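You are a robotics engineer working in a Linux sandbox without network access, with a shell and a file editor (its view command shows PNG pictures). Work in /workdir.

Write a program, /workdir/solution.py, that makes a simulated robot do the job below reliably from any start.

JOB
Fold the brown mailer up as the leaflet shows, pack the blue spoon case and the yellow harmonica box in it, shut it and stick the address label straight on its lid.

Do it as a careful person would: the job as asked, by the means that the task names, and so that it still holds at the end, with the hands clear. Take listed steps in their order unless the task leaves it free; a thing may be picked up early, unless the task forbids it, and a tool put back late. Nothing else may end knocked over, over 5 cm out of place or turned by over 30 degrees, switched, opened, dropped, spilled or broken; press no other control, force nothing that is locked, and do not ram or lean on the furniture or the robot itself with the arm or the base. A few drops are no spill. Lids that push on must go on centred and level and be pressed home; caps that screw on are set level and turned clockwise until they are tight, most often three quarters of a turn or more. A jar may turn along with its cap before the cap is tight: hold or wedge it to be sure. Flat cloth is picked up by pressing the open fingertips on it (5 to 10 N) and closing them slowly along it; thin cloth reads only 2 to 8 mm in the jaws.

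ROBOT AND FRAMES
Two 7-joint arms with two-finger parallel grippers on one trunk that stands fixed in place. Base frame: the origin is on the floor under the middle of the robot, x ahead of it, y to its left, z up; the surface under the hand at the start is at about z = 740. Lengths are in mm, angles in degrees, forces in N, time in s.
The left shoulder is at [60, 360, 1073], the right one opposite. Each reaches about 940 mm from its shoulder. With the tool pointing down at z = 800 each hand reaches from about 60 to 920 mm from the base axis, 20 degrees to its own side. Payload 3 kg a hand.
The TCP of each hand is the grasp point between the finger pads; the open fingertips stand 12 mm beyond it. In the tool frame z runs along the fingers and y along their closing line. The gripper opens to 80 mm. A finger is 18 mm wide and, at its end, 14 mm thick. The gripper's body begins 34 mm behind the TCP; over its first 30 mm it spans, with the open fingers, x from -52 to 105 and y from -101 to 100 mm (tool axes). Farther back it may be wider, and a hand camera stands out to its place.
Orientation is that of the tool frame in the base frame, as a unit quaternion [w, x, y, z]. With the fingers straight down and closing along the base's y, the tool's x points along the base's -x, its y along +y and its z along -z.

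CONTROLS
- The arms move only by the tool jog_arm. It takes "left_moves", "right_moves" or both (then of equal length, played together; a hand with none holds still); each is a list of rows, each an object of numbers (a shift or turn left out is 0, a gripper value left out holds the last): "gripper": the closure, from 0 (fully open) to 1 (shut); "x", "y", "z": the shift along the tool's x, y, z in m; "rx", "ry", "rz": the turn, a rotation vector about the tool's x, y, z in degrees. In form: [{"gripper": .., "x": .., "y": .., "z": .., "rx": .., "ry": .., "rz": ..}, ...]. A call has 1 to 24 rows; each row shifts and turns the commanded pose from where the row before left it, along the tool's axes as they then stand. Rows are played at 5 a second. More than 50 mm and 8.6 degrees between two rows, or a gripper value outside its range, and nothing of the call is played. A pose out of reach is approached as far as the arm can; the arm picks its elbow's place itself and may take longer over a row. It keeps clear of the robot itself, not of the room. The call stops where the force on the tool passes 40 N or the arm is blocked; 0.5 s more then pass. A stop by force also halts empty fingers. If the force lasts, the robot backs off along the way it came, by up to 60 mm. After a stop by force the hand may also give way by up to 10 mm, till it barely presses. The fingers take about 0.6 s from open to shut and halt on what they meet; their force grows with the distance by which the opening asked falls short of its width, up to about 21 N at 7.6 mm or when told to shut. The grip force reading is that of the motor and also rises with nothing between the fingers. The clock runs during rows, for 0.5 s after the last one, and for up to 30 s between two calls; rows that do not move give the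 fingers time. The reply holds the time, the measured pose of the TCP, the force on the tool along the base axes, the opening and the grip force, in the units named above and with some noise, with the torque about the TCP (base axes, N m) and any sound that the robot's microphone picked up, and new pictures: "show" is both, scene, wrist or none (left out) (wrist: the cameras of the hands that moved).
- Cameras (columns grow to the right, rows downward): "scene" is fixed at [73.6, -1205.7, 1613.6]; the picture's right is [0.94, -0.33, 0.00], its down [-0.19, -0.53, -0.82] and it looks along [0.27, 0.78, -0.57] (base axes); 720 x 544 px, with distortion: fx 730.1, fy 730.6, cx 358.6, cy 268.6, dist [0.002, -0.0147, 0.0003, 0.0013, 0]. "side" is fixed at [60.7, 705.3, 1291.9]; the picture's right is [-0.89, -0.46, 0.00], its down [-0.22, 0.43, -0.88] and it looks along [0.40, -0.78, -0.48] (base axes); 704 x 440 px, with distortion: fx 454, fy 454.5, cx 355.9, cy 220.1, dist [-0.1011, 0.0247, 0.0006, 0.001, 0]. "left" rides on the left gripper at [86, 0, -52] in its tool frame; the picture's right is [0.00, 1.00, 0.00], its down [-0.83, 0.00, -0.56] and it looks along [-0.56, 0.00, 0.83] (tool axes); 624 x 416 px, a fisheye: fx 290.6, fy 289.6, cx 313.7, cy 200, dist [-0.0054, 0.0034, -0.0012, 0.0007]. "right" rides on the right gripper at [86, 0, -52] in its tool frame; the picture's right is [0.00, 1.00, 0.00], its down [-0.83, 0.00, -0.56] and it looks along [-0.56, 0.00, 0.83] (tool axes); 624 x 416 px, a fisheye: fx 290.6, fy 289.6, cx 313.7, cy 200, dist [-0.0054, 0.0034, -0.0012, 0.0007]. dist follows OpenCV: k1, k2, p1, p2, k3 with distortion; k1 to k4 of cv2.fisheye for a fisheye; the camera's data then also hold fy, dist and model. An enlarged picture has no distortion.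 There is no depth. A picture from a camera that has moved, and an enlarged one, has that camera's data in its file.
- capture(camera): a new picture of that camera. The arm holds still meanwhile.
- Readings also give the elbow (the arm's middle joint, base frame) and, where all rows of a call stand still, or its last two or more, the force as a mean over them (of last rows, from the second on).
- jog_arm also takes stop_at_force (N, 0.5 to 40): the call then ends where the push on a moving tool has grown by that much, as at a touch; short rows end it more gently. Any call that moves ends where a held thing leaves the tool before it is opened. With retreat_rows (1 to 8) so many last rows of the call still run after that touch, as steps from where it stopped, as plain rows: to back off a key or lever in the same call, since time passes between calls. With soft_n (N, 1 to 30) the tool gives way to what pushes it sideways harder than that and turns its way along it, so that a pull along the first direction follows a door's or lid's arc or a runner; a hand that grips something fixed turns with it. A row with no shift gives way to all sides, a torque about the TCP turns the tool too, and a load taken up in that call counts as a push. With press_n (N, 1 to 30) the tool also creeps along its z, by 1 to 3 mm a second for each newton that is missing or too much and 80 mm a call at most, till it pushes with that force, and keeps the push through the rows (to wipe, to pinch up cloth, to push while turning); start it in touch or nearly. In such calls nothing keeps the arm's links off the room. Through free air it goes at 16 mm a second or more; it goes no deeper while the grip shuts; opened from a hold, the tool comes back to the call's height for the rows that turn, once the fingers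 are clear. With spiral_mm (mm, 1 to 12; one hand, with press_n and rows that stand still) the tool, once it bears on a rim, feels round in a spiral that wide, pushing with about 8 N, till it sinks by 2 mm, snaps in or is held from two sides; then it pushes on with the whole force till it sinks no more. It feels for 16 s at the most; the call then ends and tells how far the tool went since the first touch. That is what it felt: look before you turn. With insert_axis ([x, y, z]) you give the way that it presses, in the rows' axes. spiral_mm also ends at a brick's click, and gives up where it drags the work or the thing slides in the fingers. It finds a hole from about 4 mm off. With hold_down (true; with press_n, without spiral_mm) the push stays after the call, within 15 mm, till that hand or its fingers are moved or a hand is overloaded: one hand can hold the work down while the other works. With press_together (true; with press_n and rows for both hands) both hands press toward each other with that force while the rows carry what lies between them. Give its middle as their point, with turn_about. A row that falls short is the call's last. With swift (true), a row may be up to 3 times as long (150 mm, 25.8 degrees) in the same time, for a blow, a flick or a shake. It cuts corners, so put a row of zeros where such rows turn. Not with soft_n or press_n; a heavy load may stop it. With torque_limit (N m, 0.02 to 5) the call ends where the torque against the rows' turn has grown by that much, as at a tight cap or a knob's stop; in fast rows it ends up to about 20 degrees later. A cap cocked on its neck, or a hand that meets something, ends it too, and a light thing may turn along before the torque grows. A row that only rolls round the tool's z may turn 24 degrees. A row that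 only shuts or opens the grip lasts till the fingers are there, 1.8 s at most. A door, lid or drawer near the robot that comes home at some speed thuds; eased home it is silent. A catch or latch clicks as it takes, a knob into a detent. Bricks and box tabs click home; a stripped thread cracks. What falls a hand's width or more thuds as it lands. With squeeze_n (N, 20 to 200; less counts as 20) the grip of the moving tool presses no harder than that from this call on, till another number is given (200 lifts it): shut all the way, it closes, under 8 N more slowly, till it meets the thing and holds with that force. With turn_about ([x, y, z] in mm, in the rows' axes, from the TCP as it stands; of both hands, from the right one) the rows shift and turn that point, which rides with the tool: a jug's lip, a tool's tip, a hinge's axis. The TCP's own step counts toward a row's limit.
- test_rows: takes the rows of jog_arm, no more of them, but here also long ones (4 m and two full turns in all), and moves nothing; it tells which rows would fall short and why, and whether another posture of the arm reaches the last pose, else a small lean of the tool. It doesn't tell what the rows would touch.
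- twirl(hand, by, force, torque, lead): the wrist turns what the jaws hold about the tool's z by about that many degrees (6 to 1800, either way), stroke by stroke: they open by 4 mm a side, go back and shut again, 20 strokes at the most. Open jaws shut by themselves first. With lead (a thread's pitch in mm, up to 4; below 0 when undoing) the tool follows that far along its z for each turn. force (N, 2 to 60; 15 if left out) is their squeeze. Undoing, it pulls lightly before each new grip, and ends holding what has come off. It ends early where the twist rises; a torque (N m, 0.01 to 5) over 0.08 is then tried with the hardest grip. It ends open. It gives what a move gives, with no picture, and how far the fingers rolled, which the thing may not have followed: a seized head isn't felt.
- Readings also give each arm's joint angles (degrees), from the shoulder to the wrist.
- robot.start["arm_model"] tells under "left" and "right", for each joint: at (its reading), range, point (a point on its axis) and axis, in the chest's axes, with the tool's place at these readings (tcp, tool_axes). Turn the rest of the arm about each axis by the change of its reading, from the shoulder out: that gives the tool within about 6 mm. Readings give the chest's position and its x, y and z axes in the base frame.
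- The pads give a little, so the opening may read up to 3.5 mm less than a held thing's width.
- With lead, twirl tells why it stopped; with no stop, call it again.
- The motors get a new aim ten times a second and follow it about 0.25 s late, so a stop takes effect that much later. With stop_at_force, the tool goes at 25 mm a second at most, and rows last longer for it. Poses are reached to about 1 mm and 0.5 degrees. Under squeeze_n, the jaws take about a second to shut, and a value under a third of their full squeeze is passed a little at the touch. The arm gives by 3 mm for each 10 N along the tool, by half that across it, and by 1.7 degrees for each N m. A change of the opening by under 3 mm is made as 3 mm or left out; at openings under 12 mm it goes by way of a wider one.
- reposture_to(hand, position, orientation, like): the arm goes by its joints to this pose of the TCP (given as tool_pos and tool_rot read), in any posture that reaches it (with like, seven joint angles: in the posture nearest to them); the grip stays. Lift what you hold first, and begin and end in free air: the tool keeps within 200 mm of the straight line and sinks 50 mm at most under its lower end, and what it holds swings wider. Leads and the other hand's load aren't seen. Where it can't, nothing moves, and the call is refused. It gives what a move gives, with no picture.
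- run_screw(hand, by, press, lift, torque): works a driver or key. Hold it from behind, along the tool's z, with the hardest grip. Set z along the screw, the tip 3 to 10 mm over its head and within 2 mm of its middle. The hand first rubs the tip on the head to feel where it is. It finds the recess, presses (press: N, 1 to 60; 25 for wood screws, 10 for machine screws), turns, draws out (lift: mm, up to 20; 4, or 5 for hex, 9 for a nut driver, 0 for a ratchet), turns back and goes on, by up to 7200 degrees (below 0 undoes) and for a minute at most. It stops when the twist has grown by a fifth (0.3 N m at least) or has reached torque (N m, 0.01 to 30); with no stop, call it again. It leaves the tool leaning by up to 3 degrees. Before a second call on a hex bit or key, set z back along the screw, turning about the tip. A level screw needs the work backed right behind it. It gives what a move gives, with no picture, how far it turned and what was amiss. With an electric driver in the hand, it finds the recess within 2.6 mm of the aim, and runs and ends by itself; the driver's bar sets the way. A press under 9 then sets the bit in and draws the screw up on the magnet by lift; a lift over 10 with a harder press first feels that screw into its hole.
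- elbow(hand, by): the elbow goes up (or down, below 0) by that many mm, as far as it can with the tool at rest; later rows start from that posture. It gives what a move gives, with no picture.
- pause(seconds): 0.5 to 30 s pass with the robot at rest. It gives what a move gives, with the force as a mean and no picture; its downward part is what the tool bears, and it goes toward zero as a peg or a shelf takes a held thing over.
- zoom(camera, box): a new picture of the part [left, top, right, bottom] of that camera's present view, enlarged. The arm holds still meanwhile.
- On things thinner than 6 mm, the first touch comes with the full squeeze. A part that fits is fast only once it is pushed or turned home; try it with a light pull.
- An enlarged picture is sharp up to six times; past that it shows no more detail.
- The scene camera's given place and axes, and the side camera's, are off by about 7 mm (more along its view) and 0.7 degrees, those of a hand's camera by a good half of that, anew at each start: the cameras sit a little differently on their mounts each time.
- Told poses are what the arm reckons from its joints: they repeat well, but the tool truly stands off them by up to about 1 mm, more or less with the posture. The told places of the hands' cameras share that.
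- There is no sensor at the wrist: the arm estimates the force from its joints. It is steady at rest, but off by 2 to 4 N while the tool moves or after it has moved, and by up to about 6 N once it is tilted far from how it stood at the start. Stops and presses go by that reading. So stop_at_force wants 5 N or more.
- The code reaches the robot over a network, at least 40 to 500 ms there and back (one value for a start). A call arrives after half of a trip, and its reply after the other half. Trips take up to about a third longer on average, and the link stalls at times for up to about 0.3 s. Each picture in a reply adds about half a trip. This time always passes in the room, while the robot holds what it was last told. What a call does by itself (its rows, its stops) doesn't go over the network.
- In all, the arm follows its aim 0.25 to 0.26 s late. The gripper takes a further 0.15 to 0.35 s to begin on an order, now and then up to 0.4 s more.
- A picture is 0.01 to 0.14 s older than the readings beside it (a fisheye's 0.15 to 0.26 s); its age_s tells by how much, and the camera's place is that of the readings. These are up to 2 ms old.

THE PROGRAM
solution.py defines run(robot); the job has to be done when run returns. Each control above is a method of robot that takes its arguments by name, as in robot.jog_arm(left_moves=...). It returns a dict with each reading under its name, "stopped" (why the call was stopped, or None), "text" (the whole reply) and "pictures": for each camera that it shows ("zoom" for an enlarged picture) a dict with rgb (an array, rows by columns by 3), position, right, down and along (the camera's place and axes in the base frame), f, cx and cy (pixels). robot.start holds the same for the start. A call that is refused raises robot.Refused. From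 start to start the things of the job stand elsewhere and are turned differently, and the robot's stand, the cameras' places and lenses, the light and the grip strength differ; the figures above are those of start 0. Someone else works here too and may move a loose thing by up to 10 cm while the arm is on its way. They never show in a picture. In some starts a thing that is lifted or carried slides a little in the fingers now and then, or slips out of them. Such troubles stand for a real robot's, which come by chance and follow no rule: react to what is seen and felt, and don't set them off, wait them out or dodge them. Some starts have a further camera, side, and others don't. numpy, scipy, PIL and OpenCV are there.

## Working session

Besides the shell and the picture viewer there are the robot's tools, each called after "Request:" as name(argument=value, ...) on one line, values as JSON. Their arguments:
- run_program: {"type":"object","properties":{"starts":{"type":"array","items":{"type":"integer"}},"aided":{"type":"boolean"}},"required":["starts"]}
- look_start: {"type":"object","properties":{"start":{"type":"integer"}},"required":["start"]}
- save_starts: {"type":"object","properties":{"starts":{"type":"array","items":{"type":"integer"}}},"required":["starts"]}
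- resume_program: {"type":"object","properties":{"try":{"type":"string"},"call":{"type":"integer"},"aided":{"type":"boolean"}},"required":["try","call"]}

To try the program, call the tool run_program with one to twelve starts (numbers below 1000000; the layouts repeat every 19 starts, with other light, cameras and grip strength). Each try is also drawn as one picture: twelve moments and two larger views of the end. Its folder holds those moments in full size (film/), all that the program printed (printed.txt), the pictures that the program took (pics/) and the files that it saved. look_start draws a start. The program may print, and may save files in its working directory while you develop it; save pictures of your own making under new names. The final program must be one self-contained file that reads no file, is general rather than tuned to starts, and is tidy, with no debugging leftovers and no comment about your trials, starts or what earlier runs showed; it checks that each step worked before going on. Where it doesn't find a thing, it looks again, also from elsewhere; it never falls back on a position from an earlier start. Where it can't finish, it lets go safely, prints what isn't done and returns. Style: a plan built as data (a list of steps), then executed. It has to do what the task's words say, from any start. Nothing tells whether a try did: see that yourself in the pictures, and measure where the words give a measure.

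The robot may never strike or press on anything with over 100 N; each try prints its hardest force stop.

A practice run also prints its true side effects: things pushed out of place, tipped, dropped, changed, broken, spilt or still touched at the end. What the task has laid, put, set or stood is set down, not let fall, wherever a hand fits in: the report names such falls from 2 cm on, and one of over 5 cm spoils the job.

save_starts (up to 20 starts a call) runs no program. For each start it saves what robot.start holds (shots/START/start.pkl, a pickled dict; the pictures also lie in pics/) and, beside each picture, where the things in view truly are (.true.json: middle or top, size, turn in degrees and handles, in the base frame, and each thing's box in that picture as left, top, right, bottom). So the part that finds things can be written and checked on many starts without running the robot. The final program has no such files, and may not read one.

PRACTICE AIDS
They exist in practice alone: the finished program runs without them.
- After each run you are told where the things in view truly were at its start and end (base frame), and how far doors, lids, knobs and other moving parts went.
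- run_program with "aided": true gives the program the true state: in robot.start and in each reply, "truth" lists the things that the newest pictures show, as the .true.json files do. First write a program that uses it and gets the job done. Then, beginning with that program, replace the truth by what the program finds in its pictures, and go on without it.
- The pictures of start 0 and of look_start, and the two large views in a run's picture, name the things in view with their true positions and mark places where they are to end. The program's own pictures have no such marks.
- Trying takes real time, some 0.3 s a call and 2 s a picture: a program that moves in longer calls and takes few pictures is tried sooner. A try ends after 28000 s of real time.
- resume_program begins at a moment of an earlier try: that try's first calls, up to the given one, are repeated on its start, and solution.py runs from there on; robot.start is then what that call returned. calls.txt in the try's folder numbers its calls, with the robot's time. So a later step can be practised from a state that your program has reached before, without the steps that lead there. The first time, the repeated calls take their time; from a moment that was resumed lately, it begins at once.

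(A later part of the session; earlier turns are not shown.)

```bash
cd /workdir; cat > summ.py <<'E'
import json,glob,pickle,os
for s in range(19):
    th={}
    for f in glob.glob(f'shots/{s}/pics/*.true.json'):
        for t in json.load(open(f))['things']: th[t['name']]=t
    d=pickle.load(open(f'shots/{s}/start.pkl','rb'))
    print('==',s,list(d['pictures']),d['left_tool_pos'],d['right_tool_pos'],d['chest position'], d['pictures']['scene']['position'])
    for n,t in th.items():
        if 'size' in t: print('   ',n,t.get('centre',t.get('top')),t['size'],t['yaw'],t.get('foot_top_z'))
E
python3 summ.py
```

```text
== 0 ['scene', 'right', 'left', 'side'] [523.1, 114.2, 1042.5] [429.5, -318.9, 1071.6] [-0.0, 0.0, 1073.1] [   73.6 -1205.7  1613.6]
    brown mailer [456.0, -198.0, 741.0] [206.0, 128.0, 3.0] -41.0 [740.0, 743.0]
    blue spoon case [379.0, 305.0, 756.0] [120.0, 42.0, 22.0] -179.0 [745.0, 767.0]
    brown mailer inside [458.0, -195.0, 743.0] [162.0, 101.0] -41.0 None
    yellow harmonica box [376.0, 217.0, 757.0] [110.0, 34.0, 24.0] 174.0 [745.0, 769.0]
    address label [411.0, -522.0, 815.0] [66.0, 95.0, 0.0] -59.0 [814.0, 816.0]
    label feeder [442.0, -503.0, 777.0] [120.0, 118.0, 75.0] -59.0 [740.0, 815.0]
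    sold tray [378.0, 261.0, 745.0] [150.0, 190.0, 11.0] 178.0 [740.0, 751.0]
== 1 ['scene', 'right', 'left', 'side'] [618.8, 246.4, 998.5] [595.9, -269.8, 1016.9] [0.1, 0.1, 1072.8] [   -7.9 -1453.2  1828.7]
    brown mailer [467.0, -89.0, 741.0] [206.0, 128.0, 3.0] -38.0 [740.0, 743.0]
    blue spoon case [525.0, 376.0, 756.0] [120.0, 42.0, 22.0] 158.0 [745.0, 767.0]
    brown mailer inside [470.0, -86.0, 743.0] [162.0, 101.0] -38.0 None
    yellow harmonica box [489.0, 296.0, 757.0] [110.0, 34.0, 24.0] 151.0 [745.0, 769.0]
    address label [418.0, -453.0, 815.0] [66.0, 95.0, 0.0] -110.0 [814.0, 816.0]
    sold tray [507.0, 336.0, 745.0] [150.0, 190.0, 11.0] 155.0 [740.0, 751.0]
    label feeder [451.0, -464.0, 777.0] [120.0, 118.0, 75.0] -110.0 [740.0, 815.0]
== 2 ['scene', 'right', 'left', 'side'] [512.5, 134.7, 985.8] [591.5, -339.4, 1011.4] [-0.0, -0.0, 1073.0] [ 304.   696.8 1455.8]
    brown mailer [379.0, -101.0, 741.0] [206.0, 128.0, 3.0] -88.0 [740.0, 743.0]
    blue spoon case [537.0, 272.0, 756.0] [120.0, 42.0, 22.0] 67.0 [745.0, 767.0]
    brown mailer inside [383.0, -101.0, 743.0] [162.0, 101.0] -88.0 None
    yellow harmonica box [458.0, 311.0, 757.0] [110.0, 34.0, 24.0] 60.0 [745.0, 769.0]
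    address label [393.0, -478.0, 815.0] [66.0, 95.0, 0.0] -58.0 [814.0, 816.0]
    sold tray [497.0, 292.0, 745.0] [150.0, 190.0, 11.0] 64.0 [740.0, 751.0]
    label feeder [423.0, -459.0, 777.0] [120.0, 118.0, 75.0] -58.0 [740.0, 815.0]
== 3 ['scene', 'right', 'left', 'side'] [487.9, 321.9, 1017.2] [547.7, -115.8, 1002.7] [-0.1, 0.2, 1073.1] [1079.2   49.5 1662. ]
    brown mailer [431.0, 33.0, 741.0] [206.0, 128.0, 3.0] -118.0 [740.0, 743.0]
    blue spoon case [530.0, 390.0, 756.0] [120.0, 42.0, 22.0] 94.0 [745.0, 767.0]
    brown mailer inside [434.0, 31.0, 743.0] [162.0, 101.0] -118.0 None
    yellow harmonica box [442.0, 388.0, 757.0] [110.0, 34.0, 24.0] 87.0 [745.0, 769.0]
    address label [354.0, -429.0, 815.0] [66.0, 95.0, 0.0] -58.0 [814.0, 816.0]
    sold tray [486.0, 389.0, 745.0] [150.0, 190.0, 11.0] 91.0 [740.0, 751.0]
== 4 ['scene', 'right', 'left', 'side'] [408.2, 42.9, 1054.1] [436.5, -353.0, 1058.8] [-0.0, -0.0, 1072.9] [ 999.7  305.  1679.8]
    brown mailer [523.0, -222.0, 741.0] [206.0, 128.0, 3.0] -7.0 [740.0, 743.0]
    blue spoon case [559.0, 267.0, 756.0] [120.0, 42.0, 22.0] 102.0 [745.0, 767.0]
    brown mailer inside [524.0, -218.0, 743.0] [162.0, 101.0] -7.0 None
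    yellow harmonica box [473.0, 253.0, 757.0] [110.0, 34.0, 24.0] 95.0 [745.0, 769.0]
    address label [430.0, -492.0, 815.0] [66.0, 95.0, 0.0] -96.0 [814.0, 816.0]
    label feeder [465.0, -496.0, 777.0] [120.0, 118.0, 75.0] -96.0 [740.0, 815.0]
== 5 ['scene', 'right', 'left', 'side'] [571.2, 247.8, 1003.6] [485.6, -199.6, 988.1] [0.2, 0.1, 1072.9] [   47.  -1107.8  1612. ]
    brown mailer [354.0, -90.0, 741.0] [206.0, 128.0, 3.0] -118.0 [740.0, 743.0]
    blue spoon case [344.0, 321.0, 756.0] [120.0, 42.0, 22.0] -156.0 [745.0, 767.0]
    brown mailer inside [357.0, -92.0, 743.0] [162.0, 101.0] -118.0 None
    yellow harmonica box [376.0, 239.0, 757.0] [110.0, 34.0, 24.0] -163.0 [745.0, 769.0]
    address label [327.0, -431.0, 815.0] [66.0, 95.0, 0.0] -115.0 [814.0, 816.0]
    sold tray [360.0, 280.0, 745.0] [150.0, 190.0, 11.0] -159.0 [740.0, 751.0]
== 6 ['scene', 'right', 'left', 'side'] [510.3, 296.8, 1034.6] [513.7, -165.6, 987.0] [-0.2, 0.1, 1073.0] [ 152.6 -750.  1497.5]
    brown mailer [393.0, -62.0, 741.0] [206.0, 128.0, 3.0] -81.0 [740.0, 743.0]
    blue spoon case [615.0, 371.0, 756.0] [120.0, 42.0, 22.0] 49.0 [745.0, 767.0]
    brown mailer inside [397.0, -61.0, 743.0] [162.0, 101.0] -81.0 None
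    yellow harmonica box [552.0, 432.0, 757.0] [110.0, 34.0, 24.0] 42.0 [745.0, 769.0]
    address label [463.0, -417.0, 815.0] [66.0, 95.0, 0.0] -91.0 [814.0, 816.0]
    sold tray [584.0, 402.0, 745.0] [150.0, 190.0, 11.0] 46.0 [740.0, 751.0]
    label feeder [499.0, -418.0, 777.0] [120.0, 118.0, 75.0] -91.0 [740.0, 815.0]
== 7 ['scene', 'right', 'left', 'side'] [620.4, 249.7, 1018.0] [461.4, -259.8, 1082.1] [-0.0, 0.2, 1073.1] [  -86.7 -1043.5  1577.9]
    brown mailer [401.0, -53.0, 741.0] [206.0, 128.0, 3.0] -136.0 [740.0, 743.0]
    blue spoon case [413.0, 251.0, 756.0] [120.0, 42.0, 22.0] 121.0 [745.0, 767.0]
    brown mailer inside [404.0, -56.0, 743.0] [162.0, 101.0] -136.0 None
    yellow harmonica box [335.0, 210.0, 757.0] [110.0, 34.0, 24.0] 114.0 [745.0, 769.0]
    address label [451.0, -449.0, 815.0] [66.0, 95.0, 0.0] -122.0 [814.0, 816.0]
    sold tray [374.0, 231.0, 745.0] [150.0, 190.0, 11.0] 118.0 [740.0, 751.0]
    label feeder [481.0, -468.0, 777.0] [120.0, 118.0, 75.0] -122.0 [740.0, 815.0]
== 8 ['scene', 'right', 'left', 'side'] [626.5, 232.2, 1008.4] [618.1, -281.1, 1076.6] [-0.1, 0.0, 1073.1] [  93.5  672.3 1398. ]
    brown mailer [449.0, -86.0, 741.0] [206.0, 128.0, 3.0] -109.0 [740.0, 743.0]
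    blue spoon case [463.0, 241.0, 756.0] [120.0, 42.0, 22.0] 94.0 [745.0, 767.0]
    brown mailer inside [453.0, -87.0, 743.0] [162.0, 101.0] -109.0 None
    yellow harmonica box [375.0, 239.0, 757.0] [110.0, 34.0, 24.0] 87.0 [745.0, 769.0]
    address label [442.0, -494.0, 815.0] [66.0, 95.0, 0.0] -74.0 [814.0, 816.0]
    sold tray [419.0, 240.0, 745.0] [150.0, 190.0, 11.0] 91.0 [740.0, 751.0]
== 9 ['scene', 'right', 'left', 'side'] [631.9, 172.9, 1009.2] [566.6, -275.0, 1028.4] [0.1, 0.1, 1073.1] [  -4.7 -757.6 1398.6]
    brown mailer [426.0, -93.0, 741.0] [206.0, 128.0, 3.0] -113.0 [740.0, 743.0]
    blue spoon case [438.0, 250.0, 756.0] [120.0, 42.0, 22.0] 121.0 [745.0, 767.0]
    brown mailer inside [430.0, -95.0, 743.0] [162.0, 101.0] -113.0 None
    yellow harmonica box [360.0, 209.0, 757.0] [110.0, 34.0, 24.0] 114.0 [745.0, 769.0]
    address label [398.0, -475.0, 815.0] [66.0, 95.0, 0.0] -59.0 [814.0, 816.0]
    label feeder [429.0, -456.0, 777.0] [120.0, 118.0, 75.0] -59.0 [740.0, 815.0]
== 10 ['scene', 'right', 'left', 'side'] [503.4, 368.9, 1037.7] [684.2, -139.7, 1054.1] [-0.1, -0.0, 1072.9] [ 150.6 -755.4 1468.5]
    brown mailer [423.0, 22.0, 741.0] [206.0, 128.0, 3.0] -108.0 [740.0, 743.0]
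    blue spoon case [384.0, 392.0, 756.0] [120.0, 42.0, 22.0] -146.0 [745.0, 767.0]
    brown mailer inside [426.0, 20.0, 743.0] [162.0, 101.0] -108.0 None
    yellow harmonica box [429.0, 317.0, 757.0] [110.0, 34.0, 24.0] -153.0 [745.0, 769.0]
    address label [398.0, -409.0, 815.0] [66.0, 95.0, 0.0] -118.0 [814.0, 816.0]
    sold tray [406.0, 354.0, 745.0] [150.0, 190.0, 11.0] -149.0 [740.0, 751.0]
    mailer leaflet [856.0, -1.0, 873.0] [420.0, 193.0, 265.0] -94.0 [740.0, 1005.0]
== 11 ['scene', 'right', 'left', 'side'] [596.8, 173.2, 1014.2] [552.3, -424.5, 1030.2] [0.1, 0.0, 1072.9] [ 558.5  886.2 1832.1]
    brown mailer [482.0, -138.0, 741.0] [206.0, 128.0, 3.0] -60.0 [740.0, 743.0]
    blue spoon case [464.0, 211.0, 756.0] [120.0, 42.0, 22.0] -36.0 [745.0, 767.0]
    brown mailer inside [486.0, -136.0, 743.0] [162.0, 101.0] -60.0 None
    yellow harmonica box [519.0, 280.0, 757.0] [110.0, 34.0, 24.0] -43.0 [745.0, 769.0]
    address label [540.0, -571.0, 815.0] [66.0, 95.0, 0.0] -71.0 [814.0, 816.0]
    label feeder [574.0, -560.0, 777.0] [120.0, 118.0, 75.0] -71.0 [740.0, 815.0]
    sold tray [491.0, 246.0, 745.0] [150.0, 190.0, 11.0] -39.0 [740.0, 751.0]
== 12 ['scene', 'right', 'left', 'side'] [531.7, 315.0, 1041.9] [589.8, -190.4, 1051.5] [-0.1, 0.1, 1072.9] [ 143.8 -674.8 1456.7]
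    brown mailer [563.0, -29.0, 741.0] [206.0, 128.0, 3.0] -61.0 [740.0, 743.0]
    blue spoon case [613.0, 335.0, 756.0] [120.0, 42.0, 22.0] -63.0 [745.0, 767.0]
    brown mailer inside [566.0, -27.0, 743.0] [162.0, 101.0] -61.0 None
    yellow harmonica box [693.0, 371.0, 757.0] [110.0, 34.0, 24.0] -70.0 [745.0, 769.0]
    address label [560.0, -475.0, 815.0] [66.0, 95.0, 0.0] -77.0 [814.0, 816.0]
    sold tray [653.0, 353.0, 745.0] [150.0, 190.0, 11.0] -66.0 [740.0, 751.0]
== 13 ['scene', 'right', 'left', 'side'] [531.8, 267.6, 1077.5] [504.5, -222.3, 1061.9] [-0.2, -0.1, 1073.0] [  217.1 -1210.4  1524.4]
    brown mailer [351.0, -23.0, 741.0] [206.0, 128.0, 3.0] -92.0 [740.0, 743.0]
    blue spoon case [570.0, 223.0, 756.0] [120.0, 42.0, 22.0] 60.0 [745.0, 767.0]
    brown mailer inside [355.0, -23.0, 743.0] [162.0, 101.0] -92.0 None
    yellow harmonica box [496.0, 270.0, 757.0] [110.0, 34.0, 24.0] 53.0 [745.0, 769.0]
    address label [420.0, -470.0, 815.0] [66.0, 95.0, 0.0] -117.0 [814.0, 816.0]
    sold tray [533.0, 246.0, 745.0] [150.0, 190.0, 11.0] 57.0 [740.0, 751.0]
== 14 ['scene', 'right', 'left', 'side'] [558.2, 168.1, 1047.3] [579.7, -325.3, 1074.0] [-0.1, -0.0, 1073.0] [1057.2 -195.7 1648.6]
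    brown mailer [415.0, -95.0, 741.0] [206.0, 128.0, 3.0] -61.0 [740.0, 743.0]
    blue spoon case [450.0, 367.0, 756.0] [120.0, 42.0, 22.0] 145.0 [745.0, 767.0]
    brown mailer inside [418.0, -93.0, 743.0] [162.0, 101.0] -61.0 None
    yellow harmonica box [396.0, 298.0, 757.0] [110.0, 34.0, 24.0] 138.0 [745.0, 769.0]
    address label [371.0, -423.0, 815.0] [66.0, 95.0, 0.0] -87.0 [814.0, 816.0]
    label feeder [406.0, -421.0, 777.0] [120.0, 118.0, 75.0] -87.0 [740.0, 815.0]
    sold tray [423.0, 332.0, 745.0] [150.0, 190.0, 11.0] 142.0 [740.0, 751.0]
== 15 ['scene', 'right', 'left', 'side'] [560.1, 20.4, 1037.9] [482.7, -429.6, 1018.7] [0.2, -0.2, 1073.0] [ 343.1  685.  1382.2]
    brown mailer [411.0, -217.0, 741.0] [206.0, 128.0, 3.0] -88.0 [740.0, 743.0]
    blue spoon case [513.0, 204.0, 756.0] [120.0, 42.0, 22.0] -44.0 [745.0, 767.0]
    brown mailer inside [415.0, -217.0, 743.0] [162.0, 101.0] -88.0 None
    yellow harmonica box [577.0, 265.0, 757.0] [110.0, 34.0, 24.0] -51.0 [745.0, 769.0]
    address label [434.0, -564.0, 815.0] [66.0, 95.0, 0.0] -71.0 [814.0, 816.0]
    label feeder [468.0, -553.0, 777.0] [120.0, 118.0, 75.0] -71.0 [740.0, 815.0]
== 16 ['scene', 'right', 'left', 'side'] [590.1, 180.9, 1066.7] [577.7, -250.1, 1082.1] [-0.1, 0.0, 1073.1] [  69.4 1021.5 1524. ]
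    brown mailer [353.0, -74.0, 741.0] [206.0, 128.0, 3.0] -79.0 [740.0, 743.0]
    blue spoon case [505.0, 298.0, 756.0] [120.0, 42.0, 22.0] -72.0 [745.0, 767.0]
    brown mailer inside [357.0, -74.0, 743.0] [162.0, 101.0] -79.0 None
    yellow harmonica box [590.0, 320.0, 757.0] [110.0, 34.0, 24.0] -79.0 [745.0, 769.0]
    address label [396.0, -412.0, 815.0] [66.0, 95.0, 0.0] -74.0 [814.0, 816.0]
    sold tray [548.0, 309.0, 745.0] [150.0, 190.0, 11.0] -75.0 [740.0, 751.0]
    label feeder [430.0, -402.0, 777.0] [120.0, 118.0, 75.0] -74.0 [740.0, 815.0]
== 17 ['scene', 'right', 'left', 'side'] [516.9, 410.1, 1013.0] [671.3, -142.8, 1080.5] [-0.1, 0.1, 1073.1] [ 137.2 -676.9 1450.5]
    brown mailer [382.0, 49.0, 741.0] [206.0, 128.0, 3.0] -75.0 [740.0, 743.0]
    blue spoon case [376.0, 442.0, 756.0] [120.0, 42.0, 22.0] -137.0 [745.0, 767.0]
    brown mailer inside [386.0, 50.0, 743.0] [162.0, 101.0] -75.0 None
    yellow harmonica box [433.0, 375.0, 757.0] [110.0, 34.0, 24.0] -144.0 [745.0, 769.0]
    address label [376.0, -316.0, 815.0] [66.0, 95.0, 0.0] -69.0 [814.0, 816.0]
    sold tray [404.0, 408.0, 745.0] [150.0, 190.0, 11.0] -140.0 [740.0, 751.0]
    mailer leaflet [841.0, 40.0, 873.0] [420.0, 193.0, 265.0] -97.0 [740.0, 1005.0]
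== 18 ['scene', 'right', 'left', 'side'] [606.5, 276.6, 1083.8] [533.8, -262.5, 1071.6] [-0.2, 0.0, 1072.9] [ 565.9  818.1 1396.4]
    brown mailer [486.0, -87.0, 741.0] [206.0, 128.0, 3.0] -66.0 [740.0, 743.0]
    blue spoon case [509.0, 349.0, 756.0] [120.0, 42.0, 22.0] -132.0 [745.0, 767.0]
    brown mailer inside [490.0, -85.0, 743.0] [162.0, 101.0] -66.0 None
    yellow harmonica box [572.0, 287.0, 757.0] [110.0, 34.0, 24.0] -139.0 [745.0, 769.0]
    address label [558.0, -388.0, 815.0] [66.0, 95.0, 0.0] -93.0 [814.0, 816.0]
    label feeder [593.0, -389.0, 777.0] [120.0, 118.0, 75.0] -93.0 [740.0, 815.0]
    sold tray [540.0, 318.0, 745.0] [150.0, 190.0, 11.0] -135.0 [740.0, 751.0]
```

```bash
cd /workdir; python3 -c "
from PIL import Image
import numpy as np
for k,(a,b) in enumerate([(0,9),(9,19)]):
    W=Image.new('RGB',(540*4,408*3))
    for i,s in enumerate(range(a,b)):
        im=Image.open(f'shots/{s}/pics/000_scene.png').resize((540,408))
        W.paste(im,((i%4)*540,(i//4)*408))
    W.save(f'/tmp/m{k}.png')
"
```

```text
(no output)
```

View /tmp/m0.png

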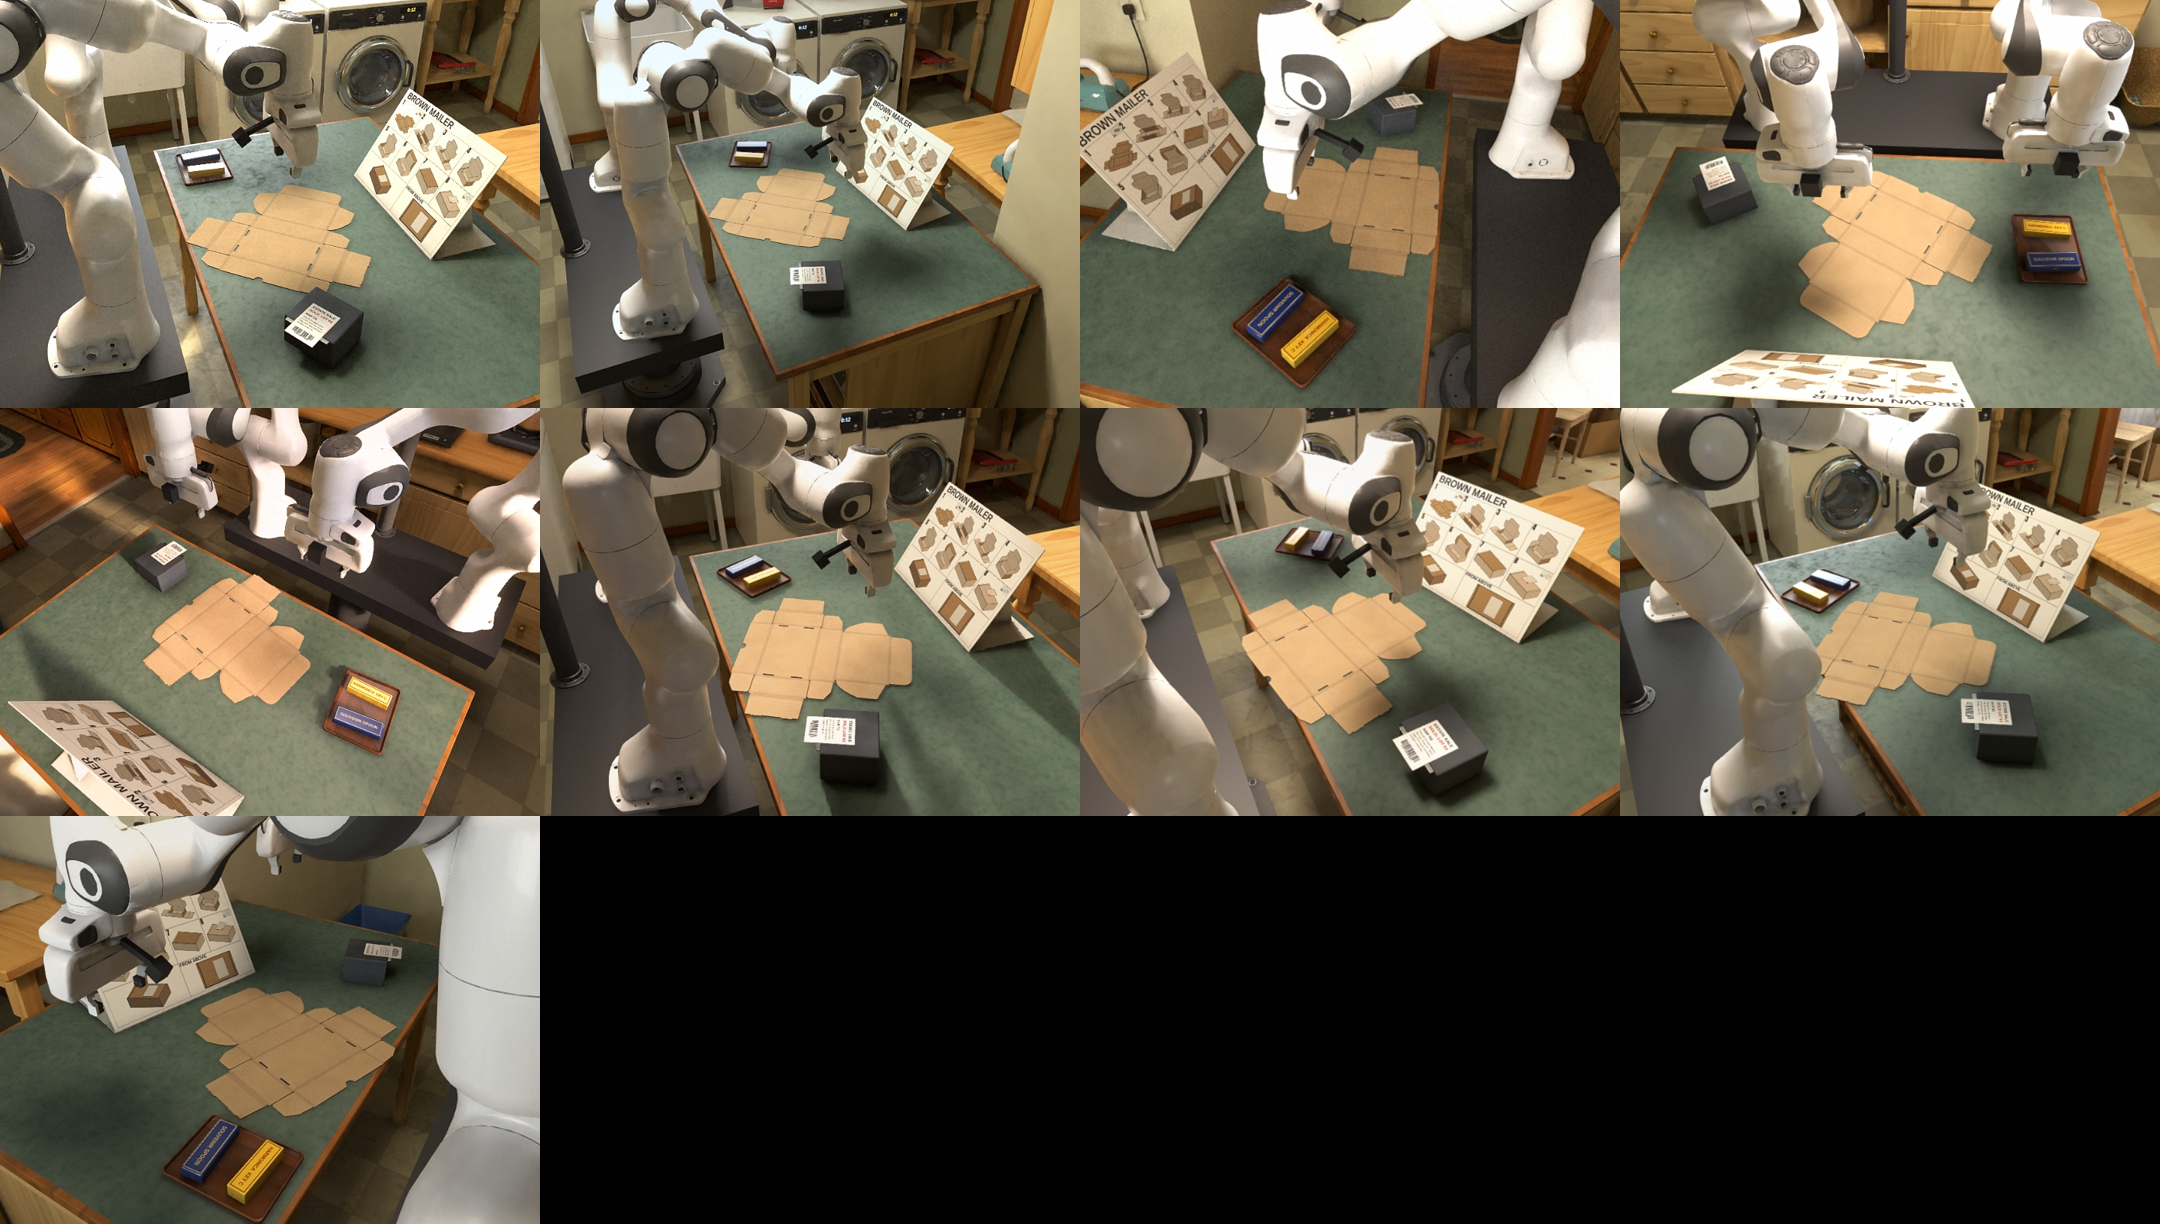

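```bash
cd /workdir; cat > solution.py <<'E'
import numpy as np, json
from PIL import Image
def run(robot):
    print(json.dumps(robot.start.get('truth'))[:200])
    def z(cam,box,name):
        r=robot.zoom(camera=cam,box=box)
        p=r['pictures']['zoom']
        print(name,p['rgb'].shape,{k:v for k,v in p.items() if k!='rgb'})
        Image.fromarray(p['rgb']).save(name+'.png')
    print(robot.start['text'])
    z('scene',[460,110,700,350],'leaf_all')
    z('scene',[490,130,600,230],'leaf_a')
    z('scene',[570,160,680,260],'leaf_b')
    z('scene',[470,190,590,290],'leaf_c')
    z('scene',[540,220,660,330],'leaf_d')
    z('scene',[370,370,500,500],'feeder')
    z('right',[280,260,500,416],'leaf_r')
    z('right',[260,0,550,260],'blank_r')
E
```

```text
(no output)
```

Request:
run_program(starts=[0], aided=true)

```text
start 0: the program ran to its end; ended at 5 s after 8 calls; force stops 0; side effects: none; picture: runs/002_start0/film.png
truly, at the start (base frame, mm): brown mailer middle [456.0, -198.0, 741.0], turned -41.0 degrees; blue spoon case middle [379.0, 305.0, 756.0], turned -179.0 degrees; brown mailer inside top [458.0, -195.0, 743.0], turned -41.0 degrees; yellow harmonica box middle [376.0, 217.0, 757.0], turned 174.0 degrees; address label middle [411.0, -522.0, 815.0], turned -59.0 degrees; brown mailer left lid wing middle [493.0, 18.0, 741.0], turned to 0.0 degrees (shut 90.0, open 0.0); brown mailer front wall middle [394.0, -268.0, 741.0], turned to 0.0 degrees (shut 90.0, open 0.0); brown mailer right front ear middle [492.0, -352.0, 741.0], turned to -0.0 degrees (shut 90.0, open 0.0); brown mailer tuck flap middle [636.0, 8.0, 741.0], turned to -0.0 degrees (shut 90.0, open 0.0); label feeder middle [442.0, -503.0, 777.0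], turned -59.0 degrees; brown mailer lid middle [578.0, -58.0, 741.0], turned to 0.0 degrees (shut 90.0, open 0.0); brown mailer right outer wall middle [556.0, -285.0, 741.0], turned to 0.0 degrees (shut 90.0, open 0.0); brown mailer left back ear middle [420.0, -44.0, 741.0], turned to 0.0 degrees (shut 90.0, open 0.0); brown mailer right wall top middle [581.0, -307.0, 741.0], turned to 0.0 degrees (shut 90.0, open 0.0); sold tray middle [378.0, 261.0, 745.0], turned 178.0 degrees; brown mailer right inner wall middle [605.0, -328.0, 741.0], turned to 0.0 degrees (shut 90.0, open 0.0)
truly, at the end (base frame, mm): brown mailer middle [456.0, -198.0, 741.0], turned -41.0 degrees; blue spoon case middle [379.0, 305.0, 756.0], turned -179.0 degrees; brown mailer inside top [458.0, -195.0, 743.0], turned -41.0 degrees; yellow harmonica box middle [376.0, 217.0, 757.0], turned 174.0 degrees; address label middle [411.0, -522.0, 815.0], turned -59.0 degrees; brown mailer left lid wing middle [493.0, 18.0, 741.0], turned to 0.0 degrees (shut 90.0, open 0.0); brown mailer front wall middle [394.0, -268.0, 741.0], turned to 0.0 degrees (shut 90.0, open 0.0); brown mailer right front ear middle [492.0, -352.0, 741.0], turned to -0.0 degrees (shut 90.0, open 0.0); brown mailer tuck flap middle [636.0, 8.0, 741.0], turned to -0.0 degrees (shut 90.0, open 0.0); label feeder middle [442.0, -503.0, 777.0], turned -59.0 degrees; brown mailer lid middle [578.0, -58.0, 741.0], turned to 0.0 degrees (shut 90.0, open 0.0); brown mailer right outer wall middle [556.0, -285.0, 741.0], turned to 0.0 degrees (shut 90.0, open 0.0); brown mailer left back ear middle [420.0, -44.0, 741.0], turned to 0.0 degrees (shut 90.0, open 0.0); brown mailer right wall top middle [581.0, -307.0, 741.0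], turned to 0.0 degrees (shut 90.0, open 0.0); sold tray middle [378.0, 261.0, 745.0], turned 178.0 degrees; brown mailer right inner wall middle [605.0, -328.0, 741.0], turned to 0.0 degrees (shut 90.0, open 0.0)
truly, parts that move: brown mailer left lid wing turns from 90 (shut) to 0 (open) degrees: 0 at the start, 0 to 0 on the way, 0 at the end; brown mailer front wall turns from 90 (shut) to 0 (open) degrees: 0 at the start, 0 to 0 on the way, 0 at the end; brown mailer right front ear turns from 90 (shut) to 0 (open) degrees: -0 at the start, -0 to -0 on the way, -0 at the end; brown mailer tuck flap turns from 90 (shut) to 0 (open) degrees: -0 at the start, -0 to -0 on the way, -0 at the end; brown mailer lid turns from 90 (shut) to 0 (open) degrees: 0 at the start, 0 to 0 on the way, 0 at the end; brown mailer right outer wall turns from 90 (shut) to 0 (open) degrees: 0 at the start, 0 to 0 on the way, 0 at the end; brown mailer left back ear turns from 90 (shut) to 0 (open) degrees: 0 at the start, 0 to 0 on the way, 0 at the end; brown mailer right wall top turns from 90 (shut) to 0 (open) degrees: 0 at the start, 0 to 0 on the way, 0 at the end
elbow: [121.8, 326.2, 1392.0]
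right_tool_pos: [429.5, -318.9, 1071.6]
right_tool_rot: [0.0, 0.001, 1.0, 0.0]
right_contact_force: [0.0, 0.0, 0.0]
right_ft_torque: [0.0, 0.0, 0.0]
right_width: 80.0
right_grasp_force: 0.1
right_joint angles: [1.4, -31.4, 4.6, 149.3, 2.7, 62.1, 4.1]
right_elbow: [-34.9, -356.1, 1385.1]
chest position: [-0.0, 0.0, 1073.1]
chest axes: [[1.0, -0.0004, 0.0], [0.0004, 1.0, 0.0], [0.0, 0.0, 1.0]]
leaf_all (546, 720, 3) {'position': array([   73.6, -1205.7,  1613.6]), 'right': array([ 0.9429, -0.3332,  0.    ]), 'down': array([-0.1887, -0.5338, -0.8243]), 'along': array([ 0.2747,  0.7772, -0.5662]), 'f': 1664.4, 'cx': -110.2, 'cy': 361.0, 'age_s': 0.056}
leaf_a (546, 720, 3) {'position': array([   73.6, -1205.7,  1613.6]), 'right': array([ 0.9429, -0.3332,  0.    ]), 'down': array([-0.1887, -0.5338, -0.8243]), 'along': array([ 0.2747,  0.7772, -0.5662]), 'f': 3993.6, 'cx': -658.5, 'cy': 757.1, 'age_s': 0.111}
leaf_b (546, 720, 3) {'position': array([   73.6, -1205.7,  1613.6]), 'right': array([ 0.9429, -0.3332,  0.    ]), 'down': array([-0.1887, -0.5338, -0.8243]), 'along': array([ 0.2747,  0.7772, -0.5662]), 'f': 3993.6, 'cx': -1095.3, 'cy': 593.4, 'age_s': 0.1}
leaf_c (546, 720, 3) {'position': array([   73.6, -1205.7,  1613.6]), 'right': array([ 0.9429, -0.3332,  0.    ]), 'down': array([-0.1887, -0.5338, -0.8243]), 'along': array([ 0.2747,  0.7772, -0.5662]), 'f': 3993.6, 'cx': -576.7, 'cy': 429.4, 'age_s': 0.099}
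leaf_d (546, 720, 3) {'position': array([   73.6, -1205.7,  1613.6]), 'right': array([ 0.9429, -0.3332,  0.    ]), 'down': array([-0.1887, -0.5338, -0.8243]), 'along': array([ 0.2747,  0.7772, -0.5662]), 'f': 3632.9, 'cx': -839.5, 'cy': 241.4, 'age_s': 0.089}
feeder (546, 720, 3) {'position': array([   73.6, -1205.7,  1613.6]), 'right': array([ 0.9429, -0.3332,  0.    ]), 'down': array([-0.1887, -0.5338, -0.8243]), 'along': array([ 0.2747,  0.7772, -0.5662]), 'f': 3071.4, 'cx': 39.0, 'cy': -426.2, 'age_s': 0.078}
leaf_r (624, 624, 3) {'position': array([ 343.1, -319.1, 1124. ]), 'right': array([ 1.8e-03,  1.0e+00, -1.0e-04]), 'down': array([ 0.8274, -0.0014,  0.5616]), 'along': array([ 0.5616, -0.0011, -0.8274]), 'f': 552.7, 'cx': 79.8, 'cy': -63.2, 'age_s': 0.156}
blank_r (624, 624, 3) {'position': array([ 343.1, -319.1, 1124. ]), 'right': array([ 1.8e-03,  1.0e+00, -1.0e-04]), 'down': array([ 0.8274, -0.0014,  0.5616]), 'along': array([ 0.5616, -0.0011, -0.8274]), 'f': 386.2, 'cx': 86.8, 'cy': 486.5, 'age_s': 0.155}
```

```bash
cd /workdir; ls runs/* runs/002_start0/*; cat runs/002_start0/calls.txt
```

```text
runs/002_start0/blank_r.png
runs/002_start0/calls.txt
runs/002_start0/feeder.png
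runs/002_start0/film.png
runs/002_start0/leaf_a.png
runs/002_start0/leaf_all.png
runs/002_start0/leaf_b.png
runs/002_start0/leaf_c.png
runs/002_start0/leaf_d.png
runs/002_start0/leaf_r.png
runs/002_start0/printed.txt
runs/002_start0/solution.py

runs/002_start0:
blank_r.png
calls.txt
feeder.png
film
film.png
leaf_a.png
leaf_all.png
leaf_b.png
leaf_c.png
leaf_d.png
leaf_r.png
pics
printed.txt
solution.py

runs/002_start0/film:
00_0s.png
01_0s.png
02_0s.png
03_0s.png
04_0s.png
05_0s.png
06_5s.png
07_5s.png
08_5s.png
09_5s.png
10_5s.png
11_5s.png

runs/002_start0/pics:
000_left.json
000_left.png
000_right.json
000_right.png
000_scene.json
000_scene.png
000_side.json
000_side.png
001_zoom.json
001_zoom.png
002_zoom.json
002_zoom.png
003_zoom.json
003_zoom.png
004_zoom.json
004_zoom.png
005_zoom.json
005_zoom.png
006_zoom.json
006_zoom.png
007_zoom.json
007_zoom.png
008_zoom.json
008_zoom.png
1 0.2 s zoom
2 0.8 s zoom
3 1.4 s zoom
4 1.9 s zoom
5 2.5 s zoom
6 3.1 s zoom
7 3.8 s zoom
8 4.3 s zoom
```

View /workdir/runs/002_start0/leaf_all.png

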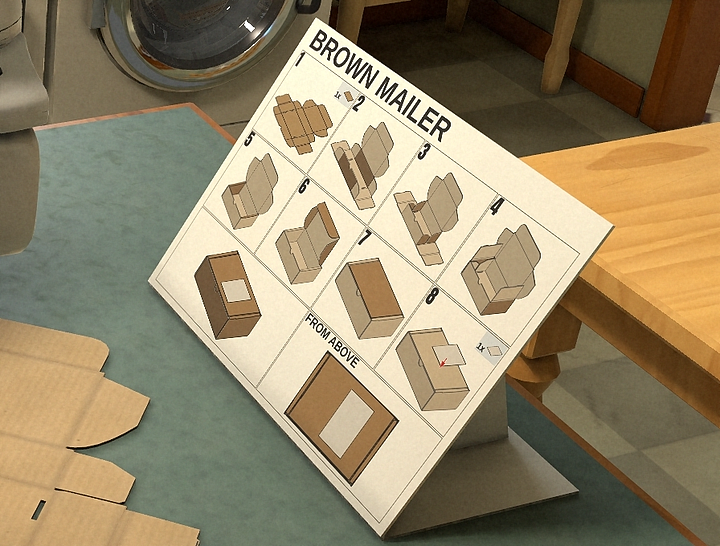

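View /workdir/runs/002_start0/film.png

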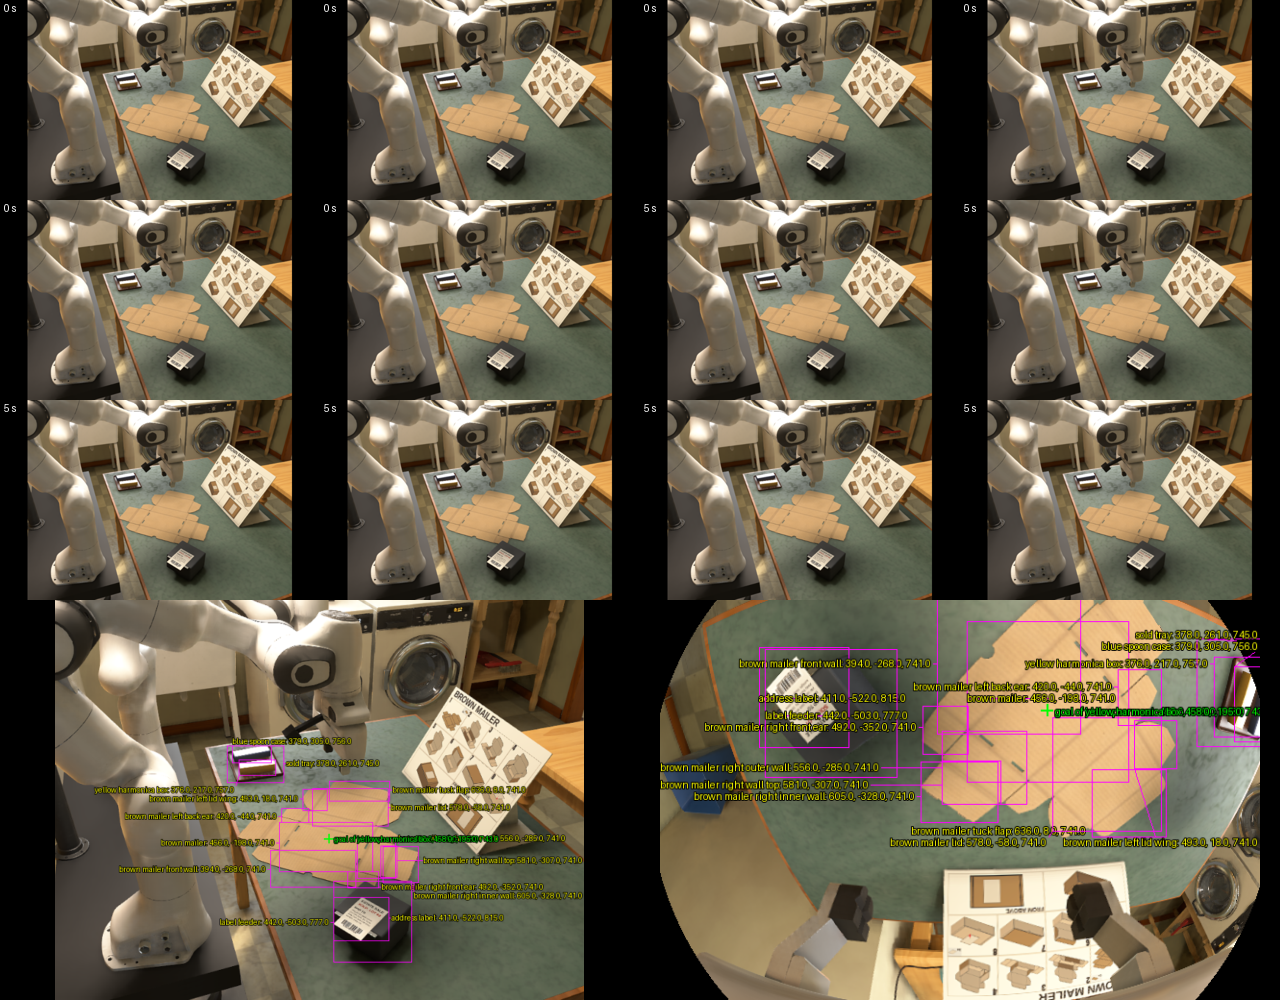

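```bash
cd /workdir; cat > rect_leaf.py <<'E'
import cv2, numpy as np, json
R='runs/002_start0/pics/'
def load(n): return cv2.imread(R+n+'.png'), json.load(open(R+n+'.json'))
im,c0=load('001_zoom')
src=np.float32([[318,17],[612,228],[383,537],[148,282]])
W,H=2100,1500
dst=np.float32([[0,0],[W,0],[W,H],[0,H]])
out=cv2.warpPerspective(im,cv2.getPerspectiveTransform(src,dst),(W,H),flags=cv2.INTER_CUBIC)
for n in ['005_zoom','004_zoom','003_zoom','002_zoom']:
    im,c=load(n)
    s=(src-[c0['cx'],c0['cy']])/c0['f']*c['f']+[c['cx'],c['cy']]
    M=cv2.getPerspectiveTransform(np.float32(s),dst)
    w=cv2.warpPerspective(im,M,(W,H),flags=cv2.INTER_CUBIC)
    m=cv2.warpPerspective(np.ones(im.shape[:2],np.uint8),M,(W,H))
    m=cv2.erode(m,np.ones((9,9)))
    out[m>0]=w[m>0]
cv2.imwrite('/tmp/leaf.png',out)
E
python3 rect_leaf.py
```

```text
(no output)
```

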